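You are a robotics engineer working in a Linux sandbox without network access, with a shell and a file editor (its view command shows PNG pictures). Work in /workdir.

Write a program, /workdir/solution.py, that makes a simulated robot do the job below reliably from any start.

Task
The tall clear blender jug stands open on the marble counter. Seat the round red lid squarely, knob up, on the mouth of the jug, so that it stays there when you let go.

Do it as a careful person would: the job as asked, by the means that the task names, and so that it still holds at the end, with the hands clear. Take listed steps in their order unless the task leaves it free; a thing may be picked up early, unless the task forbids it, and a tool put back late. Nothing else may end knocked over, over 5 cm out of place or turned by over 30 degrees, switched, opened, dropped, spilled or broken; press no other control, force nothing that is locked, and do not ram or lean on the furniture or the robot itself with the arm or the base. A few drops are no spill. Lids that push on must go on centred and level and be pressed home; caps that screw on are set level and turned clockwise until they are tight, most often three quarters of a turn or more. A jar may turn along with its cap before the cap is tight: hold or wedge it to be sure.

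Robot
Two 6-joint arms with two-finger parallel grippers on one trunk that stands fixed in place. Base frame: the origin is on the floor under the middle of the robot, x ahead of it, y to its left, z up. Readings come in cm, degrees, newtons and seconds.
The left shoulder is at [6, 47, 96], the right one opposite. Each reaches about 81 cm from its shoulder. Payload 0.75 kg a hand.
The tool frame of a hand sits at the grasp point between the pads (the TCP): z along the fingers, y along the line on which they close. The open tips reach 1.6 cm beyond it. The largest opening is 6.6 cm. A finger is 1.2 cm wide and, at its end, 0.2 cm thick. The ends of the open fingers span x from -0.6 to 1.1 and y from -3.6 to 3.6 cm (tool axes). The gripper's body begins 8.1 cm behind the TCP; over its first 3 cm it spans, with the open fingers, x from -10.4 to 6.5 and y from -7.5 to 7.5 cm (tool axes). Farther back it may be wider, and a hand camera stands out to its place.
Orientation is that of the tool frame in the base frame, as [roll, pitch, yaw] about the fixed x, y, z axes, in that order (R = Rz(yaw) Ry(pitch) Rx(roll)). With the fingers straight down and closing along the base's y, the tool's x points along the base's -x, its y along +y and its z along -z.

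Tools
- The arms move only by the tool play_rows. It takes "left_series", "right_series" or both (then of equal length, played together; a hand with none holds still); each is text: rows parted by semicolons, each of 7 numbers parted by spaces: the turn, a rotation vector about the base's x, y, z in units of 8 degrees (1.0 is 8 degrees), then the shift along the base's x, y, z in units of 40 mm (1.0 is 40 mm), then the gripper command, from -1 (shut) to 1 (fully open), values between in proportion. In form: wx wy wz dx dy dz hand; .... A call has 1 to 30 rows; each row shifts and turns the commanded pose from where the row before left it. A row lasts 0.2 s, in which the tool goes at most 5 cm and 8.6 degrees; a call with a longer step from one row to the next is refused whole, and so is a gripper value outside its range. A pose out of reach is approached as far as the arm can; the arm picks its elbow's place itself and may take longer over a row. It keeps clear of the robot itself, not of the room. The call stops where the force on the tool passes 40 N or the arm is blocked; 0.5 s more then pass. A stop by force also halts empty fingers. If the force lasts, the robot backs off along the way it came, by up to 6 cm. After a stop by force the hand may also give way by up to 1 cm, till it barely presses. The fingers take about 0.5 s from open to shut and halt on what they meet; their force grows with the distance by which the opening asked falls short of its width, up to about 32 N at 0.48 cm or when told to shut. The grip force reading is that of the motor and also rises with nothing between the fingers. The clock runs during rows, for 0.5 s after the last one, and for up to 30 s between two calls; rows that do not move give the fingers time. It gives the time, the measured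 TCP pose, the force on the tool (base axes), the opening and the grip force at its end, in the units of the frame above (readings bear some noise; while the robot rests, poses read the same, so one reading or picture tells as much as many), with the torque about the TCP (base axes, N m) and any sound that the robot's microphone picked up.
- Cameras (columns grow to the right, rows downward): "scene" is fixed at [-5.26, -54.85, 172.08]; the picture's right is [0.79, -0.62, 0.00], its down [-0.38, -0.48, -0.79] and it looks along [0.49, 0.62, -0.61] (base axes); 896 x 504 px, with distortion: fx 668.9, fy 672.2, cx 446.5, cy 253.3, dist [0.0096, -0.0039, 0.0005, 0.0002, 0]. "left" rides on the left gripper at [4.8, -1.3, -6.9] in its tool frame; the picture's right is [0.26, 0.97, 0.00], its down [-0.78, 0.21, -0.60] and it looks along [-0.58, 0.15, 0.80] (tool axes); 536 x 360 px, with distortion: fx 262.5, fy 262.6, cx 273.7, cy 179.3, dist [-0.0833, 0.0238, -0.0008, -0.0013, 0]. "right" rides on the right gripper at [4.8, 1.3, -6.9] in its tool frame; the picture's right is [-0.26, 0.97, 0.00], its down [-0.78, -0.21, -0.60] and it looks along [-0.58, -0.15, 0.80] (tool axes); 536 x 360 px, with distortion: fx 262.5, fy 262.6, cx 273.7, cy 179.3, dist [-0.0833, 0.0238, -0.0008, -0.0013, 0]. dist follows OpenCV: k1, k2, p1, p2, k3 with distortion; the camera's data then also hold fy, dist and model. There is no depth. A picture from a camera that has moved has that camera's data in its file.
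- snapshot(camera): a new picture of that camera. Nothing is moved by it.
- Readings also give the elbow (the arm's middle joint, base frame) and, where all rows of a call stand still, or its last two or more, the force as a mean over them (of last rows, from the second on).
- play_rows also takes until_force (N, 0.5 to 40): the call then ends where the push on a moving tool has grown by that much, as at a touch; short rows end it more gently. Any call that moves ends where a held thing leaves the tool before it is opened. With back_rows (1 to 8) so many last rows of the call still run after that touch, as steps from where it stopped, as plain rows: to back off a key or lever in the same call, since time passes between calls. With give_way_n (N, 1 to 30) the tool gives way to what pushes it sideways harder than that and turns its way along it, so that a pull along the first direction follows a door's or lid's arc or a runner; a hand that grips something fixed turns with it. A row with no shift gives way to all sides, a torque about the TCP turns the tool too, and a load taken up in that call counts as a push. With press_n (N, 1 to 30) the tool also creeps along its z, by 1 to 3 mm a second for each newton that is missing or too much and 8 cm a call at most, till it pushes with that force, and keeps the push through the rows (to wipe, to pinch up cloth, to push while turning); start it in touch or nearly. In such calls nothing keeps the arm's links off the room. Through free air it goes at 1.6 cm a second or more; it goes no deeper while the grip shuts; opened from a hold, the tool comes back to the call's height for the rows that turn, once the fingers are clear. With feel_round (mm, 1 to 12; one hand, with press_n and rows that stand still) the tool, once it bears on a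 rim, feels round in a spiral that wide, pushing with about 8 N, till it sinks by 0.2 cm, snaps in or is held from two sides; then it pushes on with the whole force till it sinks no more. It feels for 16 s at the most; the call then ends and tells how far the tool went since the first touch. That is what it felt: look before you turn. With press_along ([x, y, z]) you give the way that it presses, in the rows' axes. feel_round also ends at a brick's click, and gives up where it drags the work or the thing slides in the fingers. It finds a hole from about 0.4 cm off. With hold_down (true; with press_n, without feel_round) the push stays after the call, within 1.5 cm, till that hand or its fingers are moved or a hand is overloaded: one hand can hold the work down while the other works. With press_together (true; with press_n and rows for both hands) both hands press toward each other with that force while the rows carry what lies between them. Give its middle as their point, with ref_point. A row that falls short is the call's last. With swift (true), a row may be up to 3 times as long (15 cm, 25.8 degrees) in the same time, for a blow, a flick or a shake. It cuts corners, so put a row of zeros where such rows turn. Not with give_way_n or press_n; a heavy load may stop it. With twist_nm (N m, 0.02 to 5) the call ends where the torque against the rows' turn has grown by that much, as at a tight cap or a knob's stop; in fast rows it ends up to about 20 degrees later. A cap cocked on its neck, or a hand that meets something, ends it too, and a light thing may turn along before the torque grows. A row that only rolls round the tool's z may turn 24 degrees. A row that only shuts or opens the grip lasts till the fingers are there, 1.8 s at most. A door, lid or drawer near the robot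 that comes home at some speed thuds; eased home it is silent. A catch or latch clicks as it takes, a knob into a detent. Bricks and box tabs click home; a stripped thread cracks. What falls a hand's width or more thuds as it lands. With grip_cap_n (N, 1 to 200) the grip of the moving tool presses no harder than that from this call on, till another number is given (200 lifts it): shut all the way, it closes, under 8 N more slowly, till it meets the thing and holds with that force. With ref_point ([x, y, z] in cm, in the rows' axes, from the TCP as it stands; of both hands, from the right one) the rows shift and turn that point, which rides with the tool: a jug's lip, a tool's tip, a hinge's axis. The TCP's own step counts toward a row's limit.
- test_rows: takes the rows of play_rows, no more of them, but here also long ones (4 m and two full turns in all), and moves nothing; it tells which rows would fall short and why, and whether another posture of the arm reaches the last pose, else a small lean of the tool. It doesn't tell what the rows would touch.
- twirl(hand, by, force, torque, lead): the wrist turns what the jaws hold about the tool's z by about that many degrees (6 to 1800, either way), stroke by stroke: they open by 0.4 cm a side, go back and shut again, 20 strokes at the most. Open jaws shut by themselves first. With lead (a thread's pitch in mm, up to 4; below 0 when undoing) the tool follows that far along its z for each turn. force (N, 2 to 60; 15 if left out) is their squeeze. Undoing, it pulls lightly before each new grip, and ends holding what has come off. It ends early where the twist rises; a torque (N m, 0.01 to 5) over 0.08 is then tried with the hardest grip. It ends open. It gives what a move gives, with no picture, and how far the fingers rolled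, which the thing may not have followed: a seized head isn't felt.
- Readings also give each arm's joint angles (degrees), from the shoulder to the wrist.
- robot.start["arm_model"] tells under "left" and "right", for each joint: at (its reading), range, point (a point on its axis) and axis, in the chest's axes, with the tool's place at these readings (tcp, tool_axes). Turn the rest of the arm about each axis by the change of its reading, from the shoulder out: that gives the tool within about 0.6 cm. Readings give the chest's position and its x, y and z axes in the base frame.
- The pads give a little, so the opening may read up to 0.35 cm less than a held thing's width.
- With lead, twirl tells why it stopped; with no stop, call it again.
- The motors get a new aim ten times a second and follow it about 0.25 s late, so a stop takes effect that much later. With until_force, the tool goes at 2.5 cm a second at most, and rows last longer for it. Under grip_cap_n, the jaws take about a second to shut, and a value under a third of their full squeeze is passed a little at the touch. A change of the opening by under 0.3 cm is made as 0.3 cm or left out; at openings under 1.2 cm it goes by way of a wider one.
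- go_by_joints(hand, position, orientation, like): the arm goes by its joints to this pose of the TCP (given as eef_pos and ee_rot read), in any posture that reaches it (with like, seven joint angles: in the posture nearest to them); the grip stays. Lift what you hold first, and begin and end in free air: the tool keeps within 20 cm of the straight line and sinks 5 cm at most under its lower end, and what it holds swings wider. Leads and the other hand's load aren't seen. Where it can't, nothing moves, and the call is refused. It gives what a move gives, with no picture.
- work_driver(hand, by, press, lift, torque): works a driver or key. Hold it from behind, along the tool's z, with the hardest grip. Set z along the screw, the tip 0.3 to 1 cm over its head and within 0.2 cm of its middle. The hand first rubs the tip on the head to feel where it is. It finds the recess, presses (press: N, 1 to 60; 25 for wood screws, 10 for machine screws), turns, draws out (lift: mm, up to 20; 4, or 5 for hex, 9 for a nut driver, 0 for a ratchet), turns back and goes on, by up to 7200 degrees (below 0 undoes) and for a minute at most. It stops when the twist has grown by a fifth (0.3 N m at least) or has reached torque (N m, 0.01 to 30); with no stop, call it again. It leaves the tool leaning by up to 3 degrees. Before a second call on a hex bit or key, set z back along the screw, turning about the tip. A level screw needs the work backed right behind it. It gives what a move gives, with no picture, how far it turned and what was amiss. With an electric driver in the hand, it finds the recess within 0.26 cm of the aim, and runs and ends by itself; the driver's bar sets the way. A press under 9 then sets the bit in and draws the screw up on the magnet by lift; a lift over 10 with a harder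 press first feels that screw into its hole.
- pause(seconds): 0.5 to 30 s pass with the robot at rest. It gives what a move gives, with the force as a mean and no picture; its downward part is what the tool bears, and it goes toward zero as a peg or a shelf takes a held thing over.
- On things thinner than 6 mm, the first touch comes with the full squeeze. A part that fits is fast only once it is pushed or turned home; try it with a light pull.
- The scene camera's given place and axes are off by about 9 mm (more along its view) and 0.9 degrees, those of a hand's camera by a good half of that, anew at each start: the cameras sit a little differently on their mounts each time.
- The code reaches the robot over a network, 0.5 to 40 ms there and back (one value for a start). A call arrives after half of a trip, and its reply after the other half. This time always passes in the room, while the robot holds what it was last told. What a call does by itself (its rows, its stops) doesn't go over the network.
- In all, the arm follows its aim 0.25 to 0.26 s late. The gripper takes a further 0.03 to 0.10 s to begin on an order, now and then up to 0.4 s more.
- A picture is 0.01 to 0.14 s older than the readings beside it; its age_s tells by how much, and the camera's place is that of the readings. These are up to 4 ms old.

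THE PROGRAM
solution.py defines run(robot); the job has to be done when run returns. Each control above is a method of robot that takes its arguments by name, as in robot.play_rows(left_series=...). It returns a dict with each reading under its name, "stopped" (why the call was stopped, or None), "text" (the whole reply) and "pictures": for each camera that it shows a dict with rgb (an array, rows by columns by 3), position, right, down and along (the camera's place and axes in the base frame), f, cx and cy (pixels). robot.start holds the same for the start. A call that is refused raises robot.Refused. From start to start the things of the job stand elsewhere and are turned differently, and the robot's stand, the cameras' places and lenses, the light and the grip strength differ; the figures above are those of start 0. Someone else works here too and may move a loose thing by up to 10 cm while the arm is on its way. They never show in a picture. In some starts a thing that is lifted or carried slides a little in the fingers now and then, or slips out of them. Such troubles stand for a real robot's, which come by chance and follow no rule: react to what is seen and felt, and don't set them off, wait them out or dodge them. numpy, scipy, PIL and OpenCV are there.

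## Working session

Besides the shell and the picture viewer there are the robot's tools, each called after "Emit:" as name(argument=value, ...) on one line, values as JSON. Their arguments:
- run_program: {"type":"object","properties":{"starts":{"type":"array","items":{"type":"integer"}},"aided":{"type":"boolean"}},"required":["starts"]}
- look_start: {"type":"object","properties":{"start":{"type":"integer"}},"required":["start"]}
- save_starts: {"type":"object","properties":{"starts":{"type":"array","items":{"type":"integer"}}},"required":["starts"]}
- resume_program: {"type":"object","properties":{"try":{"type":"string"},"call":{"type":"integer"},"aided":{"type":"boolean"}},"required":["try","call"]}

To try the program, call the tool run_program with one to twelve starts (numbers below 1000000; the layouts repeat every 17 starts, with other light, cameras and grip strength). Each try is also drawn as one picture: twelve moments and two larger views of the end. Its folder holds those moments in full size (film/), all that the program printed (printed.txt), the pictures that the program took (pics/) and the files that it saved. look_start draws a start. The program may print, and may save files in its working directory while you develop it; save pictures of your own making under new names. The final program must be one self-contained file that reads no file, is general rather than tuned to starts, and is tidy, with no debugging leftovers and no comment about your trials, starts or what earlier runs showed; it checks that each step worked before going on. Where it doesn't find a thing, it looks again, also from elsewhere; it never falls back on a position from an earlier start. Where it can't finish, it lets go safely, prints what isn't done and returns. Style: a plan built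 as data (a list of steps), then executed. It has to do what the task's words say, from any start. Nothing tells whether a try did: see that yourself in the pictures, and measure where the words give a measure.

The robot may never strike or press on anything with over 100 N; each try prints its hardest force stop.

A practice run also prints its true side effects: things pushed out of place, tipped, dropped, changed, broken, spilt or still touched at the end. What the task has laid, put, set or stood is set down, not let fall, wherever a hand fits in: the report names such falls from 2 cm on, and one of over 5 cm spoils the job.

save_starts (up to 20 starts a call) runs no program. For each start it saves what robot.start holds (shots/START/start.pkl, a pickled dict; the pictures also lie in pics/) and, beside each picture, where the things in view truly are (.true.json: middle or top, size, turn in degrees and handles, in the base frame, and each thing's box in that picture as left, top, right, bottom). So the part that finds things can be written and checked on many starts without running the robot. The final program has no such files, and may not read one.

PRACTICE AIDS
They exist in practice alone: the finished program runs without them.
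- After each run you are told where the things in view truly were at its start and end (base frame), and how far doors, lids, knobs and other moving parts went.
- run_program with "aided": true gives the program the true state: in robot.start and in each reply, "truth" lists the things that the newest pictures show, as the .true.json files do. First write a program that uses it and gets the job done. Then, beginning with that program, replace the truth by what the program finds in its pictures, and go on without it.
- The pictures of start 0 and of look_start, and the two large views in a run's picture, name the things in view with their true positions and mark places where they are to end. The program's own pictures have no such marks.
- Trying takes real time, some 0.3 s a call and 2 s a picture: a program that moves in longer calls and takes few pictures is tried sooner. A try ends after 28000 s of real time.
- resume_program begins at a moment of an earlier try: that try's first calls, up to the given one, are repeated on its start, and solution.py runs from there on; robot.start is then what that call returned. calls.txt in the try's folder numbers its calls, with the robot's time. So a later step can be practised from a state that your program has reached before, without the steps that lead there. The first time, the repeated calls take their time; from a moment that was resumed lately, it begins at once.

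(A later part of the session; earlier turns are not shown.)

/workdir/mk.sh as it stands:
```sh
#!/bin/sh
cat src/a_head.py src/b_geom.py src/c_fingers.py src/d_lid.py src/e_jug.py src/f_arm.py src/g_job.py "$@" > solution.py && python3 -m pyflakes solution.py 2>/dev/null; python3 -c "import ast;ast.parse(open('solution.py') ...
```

```bash
cd /workdir && cat src/b_geom.py src/c_fingers.py src/d_lid.py
```

```text
# ------------------------------------------------------------------ geometry

def unit(v):
    return v / np.maximum(np.linalg.norm(v, axis=-1, keepdims=True), 1e-9)


def flat(v):
    """The horizontal part of a vector."""
    return np.asarray(v, float) * [1, 1, 0]


def turn_between(a, b):
    """The least rotation that takes direction a to direction b."""
    a, b = unit(a), unit(b)
    normal = np.cross(a, b)
    return Rotation.from_rotvec(unit(normal) * np.arctan2(np.linalg.norm(normal), a @ b)).as_matrix()


def degrees_between(a, b):
    return np.degrees(np.arccos(np.clip(unit(a) @ unit(b), -1, 1)))


def axis_of(pose):
    """A round thing's pose is five numbers: its centre and the two slopes of its axis."""
    return unit(np.concatenate([pose[..., 3:], np.ones_like(pose[..., :1])], -1))


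def round_pose(centre, axis=UP):
    return np.r_[centre, axis[:2] / axis[2]]


def spokes(pose, angles):
    """Unit vectors across a round thing's axis; angle 0 is about the base's x."""
    axis = axis_of(pose)
    first = unit(np.cross([0.0, 1.0, 0.0], axis))[..., None, :]
    second = np.cross(axis[..., None, :], first)
    return np.cos(angles)[..., None] * first + np.sin(angles)[..., None] * second


def ring(pose, radius, height, count=48):
    angles = np.arange(count) * 2 * np.pi / count
    return (pose[..., :3] + height * axis_of(pose))[..., None, :] + radius * spokes(pose, angles)


def sample(image, pixels):
    return map_coordinates(image, [pixels[..., 1], pixels[..., 0]], order=1, mode="nearest")


def blurred(image, sigma):
    return cv2.GaussianBlur(np.asarray(image, np.float32), (0, 0), sigma)


class View:
    """A picture with its camera; `hidden` marks the pixels that the fingers may cover."""

    def __init__(self, picture):
        self.rgb = np.asarray(picture["rgb"], np.float32)
        self.origin = np.array(picture["position"], float)
        self.axes = np.array([picture[name] for name in ("right", "down", "along")], float)
        self.focal = np.array([picture["f"], picture.get("fy", picture["f"])], float)
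        self.middle = np.array([picture["cx"], picture["cy"]], float)
        self.dist = np.array(picture.get("dist", np.zeros(5)), float)
        self.size = np.array(self.rgb.shape[1::-1])
        self.hidden = np.zeros(self.rgb.shape[:2], np.uint8)

    def to_plane(self, points):
        """Points on the camera's undistorted picture plane, at distance 1."""
        local = (points - self.origin) @ self.axes.T
        return local[..., :2] / np.maximum(local[..., 2:], 0.3)

    def project(self, points):
        x, y = np.moveaxis(self.to_plane(points), -1, 0)
        k1, k2, p1, p2, k3 = self.dist
        r2 = np.minimum(x * x + y * y, 3.0)
        gain = 1 + r2 * (k1 + r2 * (k2 + r2 * k3))
        u = x * gain + 2 * p1 * x * y + p2 * (r2 + 2 * x * x)
        v = y * gain + 2 * p2 * x * y + p1 * (r2 + 2 * y * y)
        return np.stack([u, v], -1) * self.focal + self.middle

    def undistort(self, pixels):
        bent = ((pixels - self.middle) / self.focal).reshape(-1, 1, 2)
        until = (cv2.TERM_CRITERIA_COUNT, 20, 0)
        return cv2.undistortPointsIter(bent, np.eye(3), self.dist, None, None, until).reshape(-1, 2)

    def rays(self, pixels):
        plane = self.undistort(pixels)
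        return unit(np.c_[plane, np.ones(len(plane))] @ self.axes)

    def curve(self, points, tangents):
        """The pixels of points on a curve and the curve's normals there."""
        pixels = self.project(points)
        along = unit(self.project(points + 0.01 * tangents) - pixels)
        return pixels, along[..., ::-1] * [1, -1]

    def shows(self, pixels, margin=3):
        inside = np.all((pixels >= margin) & (pixels < self.size - margin), -1)
        u, v = np.moveaxis(np.clip(pixels, 0, self.size - 1).astype(int), -1, 0)
        return inside & (self.hidden[v, u] == 0)


# --------------------------------------------------------- seeing the fingers

def finger_corners(opening, side):
    """A finger's two tip corners, each with the way its edge runs back (tool axes)."""
    y = side * opening / 2
    return (np.array([TIP_FRONT, y, TIP_Z]), np.array([0.195, 0.34 * side, -1.0]),
            np.array([TIP_BACK, y, TIP_Z]), np.array([-0.17, 0.0, -1.0]))


def finger_outline(opening):
    points, tangents = [], []
    for side in (1, -1):
        front, outer, back, inner = finger_corners(opening, side)
        edges = ((front, 2.2 * outer, 1, 14), (back, 2.6 * inner, -1, 14), (front, back - front, -1, 6))
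        for corner, edge, sense, count in edges:
            points.append(corner + np.linspace(0.1, 0.95, count)[:, None] * edge)
            tangents.append(np.tile(sense * side * unit(edge), (count, 1)))
    return np.vstack(points), np.vstack(tangents)


def camera_offset(shots):
    """How far a hand's camera sits from its nominal place (tool axes), from where its
    dark fingers show. A shot is (view, TCP, tool axes, opening)."""
    shades = [blurred(np.log(view.rgb.max(2) + 15), 1.0) for view, *_ in shots]

    def contrast(offset, reach):
        total = 0
        for (view, tcp, axes, opening), shade in zip(shots, shades):
            points, tangents = finger_outline(opening)
            pixels, normals = view.curve(tcp + (points - offset[..., None, :]) @ axes.T, tangents @ axes.T)
            step = sample(shade, pixels + reach * normals) - sample(shade, pixels - reach * normals)
            total = total + np.tanh(step / 0.7).mean(-1)
        return total / len(shots)

    view, _, axes, _ = shots[0]
    across, deep = np.arange(-1.4, 1.41, 0.12), np.arange(-1.5, 1.51, 0.3)
    grid = np.stack(np.meshgrid(across, across, deep), -1).reshape(-1, 3) @ view.axes @ axes
    offset = grid[contrast(grid, 4).argmax()]
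    for reach in (3, 1.5):
        simplex = offset + np.vstack([np.zeros(3), 0.1 * np.eye(3)])
        offset = minimize(lambda x: -contrast(x, reach), offset, method="Nelder-Mead",
                          options={"initial_simplex": simplex, "xatol": 0.005}).x
    return offset


def mask_fingers(view, tcp, axes, opening):
    for side in (1, -1):
        front, outer, back, inner = finger_corners(opening, side)
        outer, inner = outer + [0.08, 0.1 * side, 0], inner - [0.1, 0, 0]
        lengths = np.linspace(0, 7.5, 16)[:, None]
        border = np.vstack([front + lengths * outer, (back + lengths * inner)[::-1]])
        polygon = np.round(view.project(tcp + border @ axes.T)).astype(np.int32)
        cv2.fillPoly(view.hidden, [polygon], 1)
    view.hidden = cv2.dilate(view.hidden, np.ones((9, 9), np.uint8))


# ------------------------------------------------------------- seeing the lid

def red_mask(view):
    red, green, blue = np.moveaxis(blurred(view.rgb, 0.8), -1, 0)
    excess = red - np.maximum(green, blue)
    mask = (excess > 25) & (excess > 0.36 * red) & (green - blue < 0.3 * excess) & (view.hidden == 0)
    return cv2.morphologyEx(mask.astype(np.uint8), cv2.MORPH_OPEN, np.ones((3, 3), np.uint8))


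def mask_lid(view):
    view.hidden |= cv2.dilate(red_mask(view), np.ones((11, 11), np.uint8))


def red_outlines(view):
    """The outlines of the largest red patches, to a fraction of a pixel. Dim patches are
    passed over: they are mirror images in the doors of the appliances."""
    mask = red_mask(view)
    redness = blurred(view.rgb @ np.float32([1, -0.5, -0.5]), 0.7)
    soft = blurred(mask, 2.5)
    slopes = [cv2.Sobel(soft, cv2.CV_32F, *order) for order in ((1, 0), (0, 1))]
    contours = cv2.findContours(mask, cv2.RETR_EXTERNAL, cv2.CHAIN_APPROX_NONE)[0]
    for contour in sorted(contours, key=cv2.contourArea, reverse=True)[:3]:
        pixels = contour[::1 + len(contour) // 400, 0].astype(float)
        normals = -unit(np.stack([sample(slope, pixels) for slope in slopes], -1))
        steps = np.arange(-4, 4.1, 0.5)
        profile = sample(redness, pixels[:, None] + steps[:, None] * normals[:, None])
        fall = np.maximum(profile[:, :-1] - profile[:, 1:], 0)
        weight = np.maximum(fall - 0.4 * fall.max(1, keepdims=True), 0) + 1e-9
        pixels = pixels + (weight @ (steps[1:] - 0.25) / weight.sum(1))[:, None] * normals
        crisp = fall.sum(1) > 0.45 * profile.max(1)
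        free = view.shows(pixels, 4) & view.shows(pixels + 3 * normals, 0)
        patch = cv2.fillPoly(np.zeros_like(mask), [contour], 1) > 0
        if patch.sum() > 300 and np.percentile(view.rgb[patch, 0], 80) > 105 and (crisp & free).sum() > 40:
            yield pixels[crisp & free], contour[:, 0].astype(float)


def lid_hulls(view, pose):
    """The outlines of the lid's disc and of its knob on the picture plane."""
    parts = ((LID_RADIUS, 0, LID_THICKNESS), (KNOB_RADIUS, LID_THICKNESS, KNOB_TOP))
    for radius, low, high in parts:
        points = view.to_plane(np.vstack([ring(pose, radius, low), ring(pose, radius, high)]))
        yield points[cv2.convexHull(points.astype(np.float32), returnPoints=False)[:, 0]]


def beyond_lid(view, pose, plane_points):
    """How many pixels outside (+) or inside (-) the lid's outline these points lie."""
    distances = []
    for hull in lid_hulls(view, pose):
        normals = unit(np.roll(hull, -1, 0) - hull)[:, ::-1] * [1, -1]
        distances.append((plane_points @ normals.T - (hull * normals).sum(1)).max(1))
    return np.minimum(*distances) * view.focal[0]


def fit_lid(view, outline, start, expected, spread):
    """Fit the lid's pose (centre of its underside) to an outline. Points that lie well inside
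    the fit count little, since things in front of the lid cut into its outline."""
    points = view.undistort(outline)
    pose = start
    for inner, outer in ((12, 40), (3, 6), (0.8, 0.8)):
        def misfit(x):
            distance = beyond_lid(view, x, points)
            scale = np.where(distance < 0, inner, outer)
            robust = np.sign(distance) * scale * np.sqrt(np.log1p((distance / scale) ** 2))
            return np.r_[robust * 4 / np.sqrt(inner * len(points)), (x - expected) / spread]
        pose = least_squares(misfit, pose, x_scale=[1, 1, 1, 0.1, 0.1], xtol=1e-5, max_nfev=40).x
    return pose, np.abs(beyond_lid(view, pose, points)) < 1.5


def lid_overlap(view, pose, contour):
    """How well the lid at this pose and the red patch cover each other, from 0 to 1."""
    step = 2 + int(np.sqrt(cv2.contourArea(contour.astype(np.float32))) / 40)
    pixels = np.mgrid[0:view.size[0]:step, 0:view.size[1]:step].reshape(2, -1).T
    pixels = pixels[view.shows(pixels)]
    patch = cv2.fillPoly(np.zeros_like(view.hidden), [contour.astype(np.int32)], 1)
    red = patch[pixels[:, 1], pixels[:, 0]] > 0
    lid = beyond_lid(view, pose, view.undistort(pixels)) < 0
    return (red & lid).sum() / max((red | lid).sum(), 1)


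def lid_guesses(view, contour, expected):
    """Poses to begin a fit from: the expected one, the same moved into line with the red patch,
    and the patch's place at the heights of everything the lid may rest on."""
    rays = view.rays(contour)
    if expected is not None:
        yield expected
        sight = expected[:3] + LID_THICKNESS / 2 * UP - view.origin
        for farness in (1, 1.1, 0.9):
            yield expected + np.r_[unit(rays.mean(0)) * np.linalg.norm(sight) * farness - sight, 0, 0]
    for height in SUPPORTS if expected is None else expected[2:3]:
        distances = (height + LID_THICKNESS - view.origin[2]) / rays[:, 2]
        ahead = (distances > 0) & (distances < 200)
        if ahead.mean() > 0.7:
            middle = np.median(view.origin + rays[ahead] * distances[ahead, None], 0)
            yield round_pose([*middle[:2], height])


def see_lid(view, expected=None, spread=ANYWHERE, least_overlap=0.75):
    """The lid's pose in a view, or None; `spread` tells how far it may differ from what is expected."""
    best, best_merit = None, 0
    for outline, contour in red_outlines(view):
        for start in lid_guesses(view, contour, expected):
            prior = start if expected is None else expected
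            pose, on_outline = fit_lid(view, outline, start, prior, spread)
            plausible = np.all(np.abs(pose - prior) < 2 * spread + 1) and degrees_between(axis_of(pose), UP) < 30
            plausible &= pose[0] < FARTHEST_X and abs(pose[1]) < WIDEST_Y and on_outline.mean() > 0.4
            overlap = lid_overlap(view, pose, contour) if plausible else 0
            if overlap > least_overlap and overlap + on_outline.mean() > best_merit:
                best, best_merit = pose, overlap + on_outline.mean()
            if best_merit > 1.75:
                return best
    return best
```

```bash
cd /workdir && cat src/e_jug.py src/f_arm.py; cat dbg.py; cat tmp/sum3.py
```

```text
# ------------------------------------------------------------- seeing the jug

def jug_outline(view, pose, rim_count, side_count, radius=RIM_RADIUS):
    """Pixels and outward normals round the rim (near half first), then down the jug's two sides.
    A jug's pose is that of its rim."""
    centre, axis = pose[..., None, :3], axis_of(pose)[..., None, :]
    sight = view.origin - centre
    above = (sight * axis).sum(-1, keepdims=True)
    near = unit(sight - above * axis)
    across = np.cross(axis, near)
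    angles = ((np.arange(rim_count) + 0.5) / rim_count - 0.25)[:, None] * 2 * np.pi
    radial = np.cos(angles) * near + np.sin(angles) * across
    points, tangents = [centre + radius * radial], [np.cross(radial, axis)]
    grazing = np.clip((radius + TAPER * above) / (sight * near).sum(-1, keepdims=True), -0.99, 0.99)
    depths = np.linspace(0.5, 0.6 * JUG_HEIGHT, side_count)[:, None]
    for side in (1, -1):
        radial = grazing * near + side * np.sqrt(1 - grazing ** 2) * across
        down = -axis - TAPER * radial
        points.append(centre + radius * radial + depths * down)
        tangents.append(np.broadcast_to(side * down, points[-1].shape))
    return view.curve(np.concatenate(points, -2), np.concatenate(tangents, -2))


def line_maps(view):
    """For each direction and pixel, from 0 to 1, whether a line or edge runs there.
    A faint line counts as much as a bold one, for the jug is clear."""
    shade = view.rgb.mean(2)
    y, x = np.mgrid[-10:11, -10:11]
    strength = []
    for angle in np.arange(DIRECTIONS) * np.pi / DIRECTIONS:
        across, along = x * np.cos(angle) + y * np.sin(angle), y * np.cos(angle) - x * np.sin(angle)
        bell = np.exp(-across ** 2 / 2 - along ** 2 / 32)
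        bell /= bell.sum()
        edge, ridge = across * bell, (1 - across ** 2) * bell
        strength.append(np.hypot(cv2.filter2D(shade, -1, edge), cv2.filter2D(shade, -1, ridge - ridge.sum() * bell)))
    strength = np.array(strength)
    rival = maximum_filter(strength, (7, 5, 5), mode=("wrap", "nearest", "nearest"))
    return (strength / (rival + 1e-6)) ** 2 * strength ** 2 / (strength ** 2 + 0.25)


def outline_support(view, maps, poses, rim_count, side_count):
    """How well the line maps bear out each point of a jug's outline, and which points show."""
    pixels, normals = jug_outline(view, poses, rim_count, side_count)
    direction = np.round(np.arctan2(normals[..., 1], normals[..., 0]) * DIRECTIONS / np.pi).astype(int)
    u, v = np.moveaxis(np.clip(np.round(pixels), 0, view.size - 1).astype(int), -1, 0)
    return maps[direction % DIRECTIONS, v, u], view.shows(pixels)


def search_jug(view, expected, spread, count, side_count=4):
    """The best fitting jug within `spread` of the expected pose, and its score. From close by
    the sides should count little, as streaks in the wall look just like them."""
    random = np.random.default_rng(0)
    maps = line_maps(view)

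    def scores(maps, poses, *counts):
        support, shown = outline_support(view, maps, poses, *counts)
        looks_open = (unit(view.origin - poses[..., :3]) * axis_of(poses)).sum(-1) > 0.2
        return np.where(shown, support, CHANCE).mean(-1) * looks_open

    lenient = maximum_filter(maps, (1, 5, 5))
    poses = expected + random.uniform(-1, 1, (count, 5)) * spread
    rough = np.concatenate([scores(lenient, part, 24, 4) for part in np.array_split(poses, count // 10000)])
    poses = poses[np.argsort(-rough)[:300]]
    step = np.minimum(spread, [1, 1, 1, 0.06, 0.06])
    for size in (0.6, 0.5, 0.4, 0.3, 0.3, 0.2, 0.2, 0.15, 0.1, 0.1, 0.07, 0.05):
        trials = poses[:, None] + random.normal(size=(len(poses), 24, 5)) * size * step
        trials[:, 0] = poses
        trials = np.clip(trials, expected - spread, expected + spread)
        score = scores(maps, trials, 64, side_count)
        order = np.argsort(-score.max(1))[:max(len(poses) * 2 // 3, 10)]
        poses = trials[order, score.argmax(1)[order]]
    return poses[0], score.max()


def fit_rim(view, pose):
    """Fit the rim to a fraction of a pixel. Its near half shows as a thin bright line. Along its far
    half and down the sides the wall ends at the outermost step in colour; within, it mirrors the room."""
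    rim_count, side_count = 120, 24
    index = np.arange(rim_count + 2 * side_count)
    on_line = index < rim_count // 2
    usable = ~on_line | (np.abs(index - (rim_count - 2) / 4) < 0.21 * rim_count)
    colours = [blurred(view.rgb[..., channel], 0.7) for channel in range(3)]

    def outline(x):
        line = jug_outline(view, x, rim_count, side_count, RIM_RADIUS)
        edge = jug_outline(view, x, rim_count, side_count, WALL_RADIUS)
        return [np.where(on_line[:, None], a, b) for a, b in zip(line, edge)]

    for reach, slack in ((5, 1.5), (4, 0.8), (2.5, 0.5), (1.5, 0.4)):
        pixels, normals = outline(pose)
        steps = np.arange(-reach, reach + 0.01, 0.125)
        alongs = np.linspace(-2, 2, 5)[:, None, None, None] * (normals[:, None, ::-1] * [1, -1])

        def profile(shift):
            places = pixels[:, None] + (steps[:, None] + shift) * normals[:, None] + alongs
            return np.array([sample(colour, places).mean(0) for colour in colours])

        line = (2 * profile(0) - profile(-2) - profile(2)).mean(0)
        edge = np.sqrt(((profile(-0.75) - profile(0.75)) ** 2).mean(0))
        crests = edge == maximum_filter(edge, (1, 3), mode="constant", cval=255)
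        crests &= edge > np.maximum(edge.max(1, keepdims=True) / 3, FAINTEST_EDGE)
        peak = np.where(on_line, line.argmax(1), (crests * np.arange(len(steps))).argmax(1))
        strength = np.maximum(np.where(on_line, line[index, peak], edge[index, peak]), 0)
        strength *= usable & view.shows(pixels) & (peak > 0) & (peak < len(steps) - 1)
        weight, found = strength / (strength + 6), pixels + steps[peak, None] * normals

        def misfit(x):
            miss = ((outline(x)[0] - found) * normals).sum(1)
            return weight * np.sign(miss) * np.sqrt(np.log1p((miss / slack) ** 2))

        pose = least_squares(misfit, pose, x_scale=[1, 1, 1, 0.1, 0.1], xtol=1e-6, max_nfev=30).x
    return pose


def onto_plane(view, pose, point, normal=UP):
    """Where the line of sight to a thing meets the plane through a point."""
    sight = pose[:3] - view.origin
    return view.origin + sight * ((point - view.origin) @ normal) / (sight @ normal)


# ------------------------------------------------------------------- the arms

class Setback(Exception):
    """A step did not work; the job is planned anew from how things now stand."""


def hand_axes(heading, tilt):
    """Tool axes for fingers that point along a heading, raised by `tilt` from straight down."""
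    heading, tilt = np.radians([heading, tilt])
    z = np.array([np.sin(tilt) * np.cos(heading), np.sin(tilt) * np.sin(heading), -np.cos(tilt)])
    y = np.array([-np.sin(heading), np.cos(heading), 0.0])
    return np.column_stack([np.cross(y, z), y, z])


class Arm:
    """One arm with its hand camera. The soft joints trail their commands, so every move is
    reckoned from the measured pose."""

    def __init__(self, robot, readings, name):
        self.robot, self.readings, self.name = robot, readings, name
        self.side = 1 if name == "left" else -1
        self.shoulder = np.array(readings["chest position"]) + robot.start["arm_model"][name]["point"][1]
        self.grip = OPEN
        self.camera_offset = np.zeros(3)
        self.heard_snap = False

    @property
    def tcp(self):
        return np.array(self.readings[self.name + "_eef_pos"], float)

    @property
    def axes(self):
        return Rotation.from_euler("xyz", self.readings[self.name + "_ee_rot"], degrees=True).as_matrix()

    @property
    def opening(self):
        return self.readings[self.name + "_opening"]

    @property
    def holding(self):
        return self.grip == SHUT and self.opening > 1.5 * KNOB_RADIUS

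    @property
    def forward(self):
        return unit(flat(self.axes[:, 2]))

    def heading_to(self, point):
        return np.degrees(np.arctan2(*(point[:2] - self.shoulder[:2])[::-1]))

    def stretch(self, position, axes):
        """The distance from the shoulder to the wrist with the hand at this pose."""
        return np.linalg.norm(position - WRIST_TO_TCP * axes[:, 2] - self.shoulder)

    def play(self, count, by=STILL, turn=STILL, **options):
        """Shift (cm) and turn (rotation vector, degrees) in equal rows; tells what stopped them."""
        row = " ".join(f"{v:.5f}" for v in (*(turn / 8 / count), *(by / 4 / count), self.grip))
        reply = self.robot.play_rows(**{self.name + "_series": ";".join([row] * count)}, **options)
        self.readings.update(reply)
        sounds = str(reply.get("heard"))
        self.heard_snap |= "snap" in sounds or "click" in sounds
        return reply["stopped"]

    def shift(self, by, turn=STILL, pace=1.5):
        """Go straight, by about `pace` cm a row at most."""
        count = int(max(np.linalg.norm(by) / pace, np.linalg.norm(turn) / (2 * pace))) + 1
        stopped = self.play(min(count, 30), by, turn)
        if stopped:
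            raise Setback(f"the {self.name} arm {stopped}")

    def turn_to(self, axes):
        return Rotation.from_matrix(axes @ self.axes.T).as_rotvec(degrees=True)

    def move(self, position, axes=None, pace=3.0):
        self.shift(position - self.tcp, STILL if axes is None else self.turn_to(axes), pace)

    def nudge(self, by, turn=STILL, tolerance=0.15, pace=1.5):
        """Shift the hand by this much as measured, making up for what the joints lag."""
        goal = self.tcp + by
        self.shift(by if np.linalg.norm(by) > 1 else 0.7 * by, turn, pace)
        for _ in range(5):
            miss = goal - self.tcp
            if np.linalg.norm(miss) < tolerance:
                break
            self.shift(0.6 * miss)

    def lower(self, by):
        """Sink the last few millimetres in small steps, holding to the line down to the goal."""
        goal = self.tcp + by
        for _ in range(int(-by[2] / 0.2) + 3):
            miss = goal - self.tcp
            if miss[2] > -0.05:
                break
            self.shift(0.7 * flat(miss) + max(miss[2], -0.2) * UP)

    def set_down(self):
        """Sink until what is held bears on something."""
        for _ in range(10):
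            height = self.tcp[2]
            self.play(8, press_n=6, press_along=[0, 0, -1])
            if height - self.tcp[2] < 0.15:
                return
        raise Setback("the lid finds nothing to stand on")

    def press(self):
        """Press straight down, ever harder, and ease off; tells whether a snap was heard. The hand
        is steered to keep its place and lean, so that it does not pull the work aside."""
        place, axes, depth = self.tcp, self.axes, 0.0
        self.heard_snap = False
        while not self.heard_snap and depth < PRESS_DEPTH + place[2] - self.tcp[2]:
            if place[2] - self.tcp[2] > 2:
                raise Setback("the lid finds nothing to stand on")
            turn = self.turn_to(axes) + PRESS_TURN * np.cross(UP, self.forward)
            if self.play(2, flat(place - self.tcp) - PRESS_STEP * UP, turn):
                return self.heard_snap
            depth += PRESS_STEP
        self.play(6, -2 * UP, until_force=0.5)      # a stop at a touch takes the load off
        return self.heard_snap

    def set_grip(self, grip):
        self.grip = grip
        self.play(3)

    def shot(self, picture=None):
        picture = picture or self.robot.snapshot(camera=self.name)["pictures"][self.name]
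        return View(picture), self.tcp, self.axes, self.opening

    def look(self):
        view, tcp, axes, opening = self.shot()
        view.origin = view.origin + axes @ self.camera_offset
        mask_fingers(view, tcp, axes, opening)
        return view

# ---- development only: record calls, pictures and truth
import pickle
_out=open('trace.txt','w')
def say(*a): print(*a,file=_out,flush=True)
class Spy:
    def __init__(s,robot):
        s.robot=robot; s.start=robot.start; s.Refused=robot.Refused; s.r=dict(robot.start); s.log=[]; s.T={}; s.tag=''; s.note(robot.start); s.n=0
    def note(s,r):
        for t in r.get('truth',[]): s.T[t['name']]=t
    @property
    def lid(s): return np.array(s.T['blender lid']['centre'])
    @property
    def jug(s):
        j=s.T['blender jug']; y=np.radians(j['yaw']); return np.array([*(np.array(j['centre'][:2])-1.95*np.array([-np.sin(y),np.cos(y)])),110.5])
    def play_rows(s,**k):
        r=s.robot.play_rows(**k); s.r=r; s.n+=1
        h='left' if 'left_series' in k else 'right'
        d=np.array([[float(v) for v in row.split()] for row in k[h+'_series'].split(';')])
        say('    #%d %.1f'%(s.n,r['t']),h[0],'by',(d[:,3:6].sum(0)*4).round(2),'at',r[h+'_eef_pos'],'p%.1f'%r[h+'_ee_rot'][1],'F',r[h+'_wrist_force'],'J',[int(r[h+'_joint angles'][i]) for i in (3,4,5)],'op',r[h+'_opening'],k.get('press_n',''),('STOP '+r['stopped']) if r['stopped'] else '',('HEARD '+r['heard']) if r.get('heard') else '')
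        return r
    def snapshot(s,camera):
        r=s.robot.snapshot(camera=camera); s.note(r); s.n+=1
        seen={t['name']:t for t in r.get('truth',[]) if 'blender' in t['name']}
        s.log.append(dict(tag=s.tag,cam=camera,pic=r['pictures'][camera],truth=seen,read={k:v for k,v in s.r.items() if k not in('pictures','truth','text','arm_model')}))
        say('  snap',len(s.log)-1,'#%d'%s.n,s.tag,camera,*([] if not seen else ['lid',s.lid,s.T['blender lid'].get('tilt'),'jug',s.jug[:2].round(2),s.T['blender jug'].get('tilt')]))
        return r
    def __getattr__(s,n): return getattr(s.robot,n)
def _tagged(name,show=None):
    f=getattr(Job,name)
    def g(self,*a,**k):
        old=self.robot.tag; self.robot.tag=name
        if show is None: say('STEP',name,*[x.name if isinstance(x,Arm) else np.round(x,1).tolist() for x in a])
        try: r=f(self,*a,**k)
        except Setback as e: say('SETBACK in',name,e); raise
        finally: self.robot.tag=old
        if show: show(self,r,*a)
        return r
    setattr(Job,name,g)
def _hold(self,r,arm,*a):
    m=way_to_knob(arm,self.held_lid(arm),0,0); g=self.in_hand
    say('HOLD op',arm.opening,'miss',np.round([m@arm.forward,m@np.cross(UP,arm.forward),m[2]],2),'axis',np.degrees(np.arctan2(g[1][:2],-g[1][2])).round(1))
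def _over(self,r,*a):
    t=self.robot.lid-self.robot.jug-2*UP if self.robot.T else STILL
    say('OVER',r[0].round(2),'true',t.round(2),'turn',r[1].round(1))
for n in ('take','grip_anew','set_on_deck','put_down','watch_jug','lift','hold_over_jug','seat','let_go','confirm','clear_hands'): _tagged(n)
_tagged('calibrate',lambda s,r,a:say(a.name,'offset',a.camera_offset.round(3)))
_tagged('survey',lambda s,r,*a:say('SURVEY',s.lid[:3].round(1),s.jug.round(1)))
_tagged('find_rim',lambda s,r,*a:say('RIM',s.rim[:3].round(2),np.degrees(s.rim[3:]).round(1)))
_tagged('gauge_rim_plane',lambda s,r,*a:say('MOUTH',None if s.rim_plane is None else (s.rim_plane-s.rim).round(2)))
_tagged('jug_unmoved',lambda s,r,*a:r or say('SETBACK-ish jug shifted'))
_tagged('check_hold',_hold); _tagged('lid_over_mouth',_over)
_search=search_jug
def search_jug(*a):
    p,s=_search(*a); say('JUGSCORE %.2f'%s,p.round(2)); return p,s
_run=run
def run(robot):
    spy=Spy(robot)
    try: _run(spy)
    finally: pickle.dump(spy.log,open('log.pkl','wb'))
import sys,re,glob
for d in sum((sorted(glob.glob(a)) for a in sys.argv[1:]),[]):
    out=[]; over=None
    for l in open(d+'/trace.txt'):
        w=l.split()
        if l.startswith('STEP take'): out.append('| take %s %s %s:'%(w[2][0],w[3],w[4]))
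        elif 'held thing left' in l and l.startswith('    #'): out.append('SLIP(z %s)'%re.search(r'at \[.*?, .*?, (.*?)\]',l).group(1))
        elif l.startswith('STEP grip_anew'): out.append('REGRIP')
        elif l.startswith('STEP seat'): out.append('seat')
        elif l.startswith('STEP hold_over_jug'): out.append('over')
        elif l.startswith('HOLD'): out.append('%.1f'%-float(re.search(r'miss \[(.*?)\]',l).group(1).split()[2]))
        elif l.startswith('OVER'):
            v=[[float(x) for x in g.split()] for g in re.findall(r'\[(.*?)\]',l)]; over=v; out.append('o')
        elif l.startswith('MOUTH'): out.append('FAILEDPRESS(true %.2f %.2f; plane %s)'%(*over[1][:2],'no' if 'None' in l else 'yes'))
        elif l.startswith('SETBACK') and not (out and out[-1].startswith('SB')): out.append('SB<%s>'%' '.join(w[2:])[:70])
        elif 'HEARD snap' in l: out.append('SNAP(true %.2f %.2f; J4 %s; Fz %s)'%(*over[1][:2],re.search(r'J \[(\d+)',l).group(1),re.search(r'F \[.*?, .*?, (.*?)\]',l).group(1)))
        elif 'passed its limit' in l: out.append('40N')
    print(d[5:],' '.join(out))
```

```bash
cd /workdir && ./mk.sh dbg.py && ls runs | tail -15
```

```text
023_start4
023_start6
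023_start7
024_start0
024_start14
024_start2
024_start5
024_start8
024_start9
025_start1
025_start10
025_start12
025_start13
025_start17
025_start26
```

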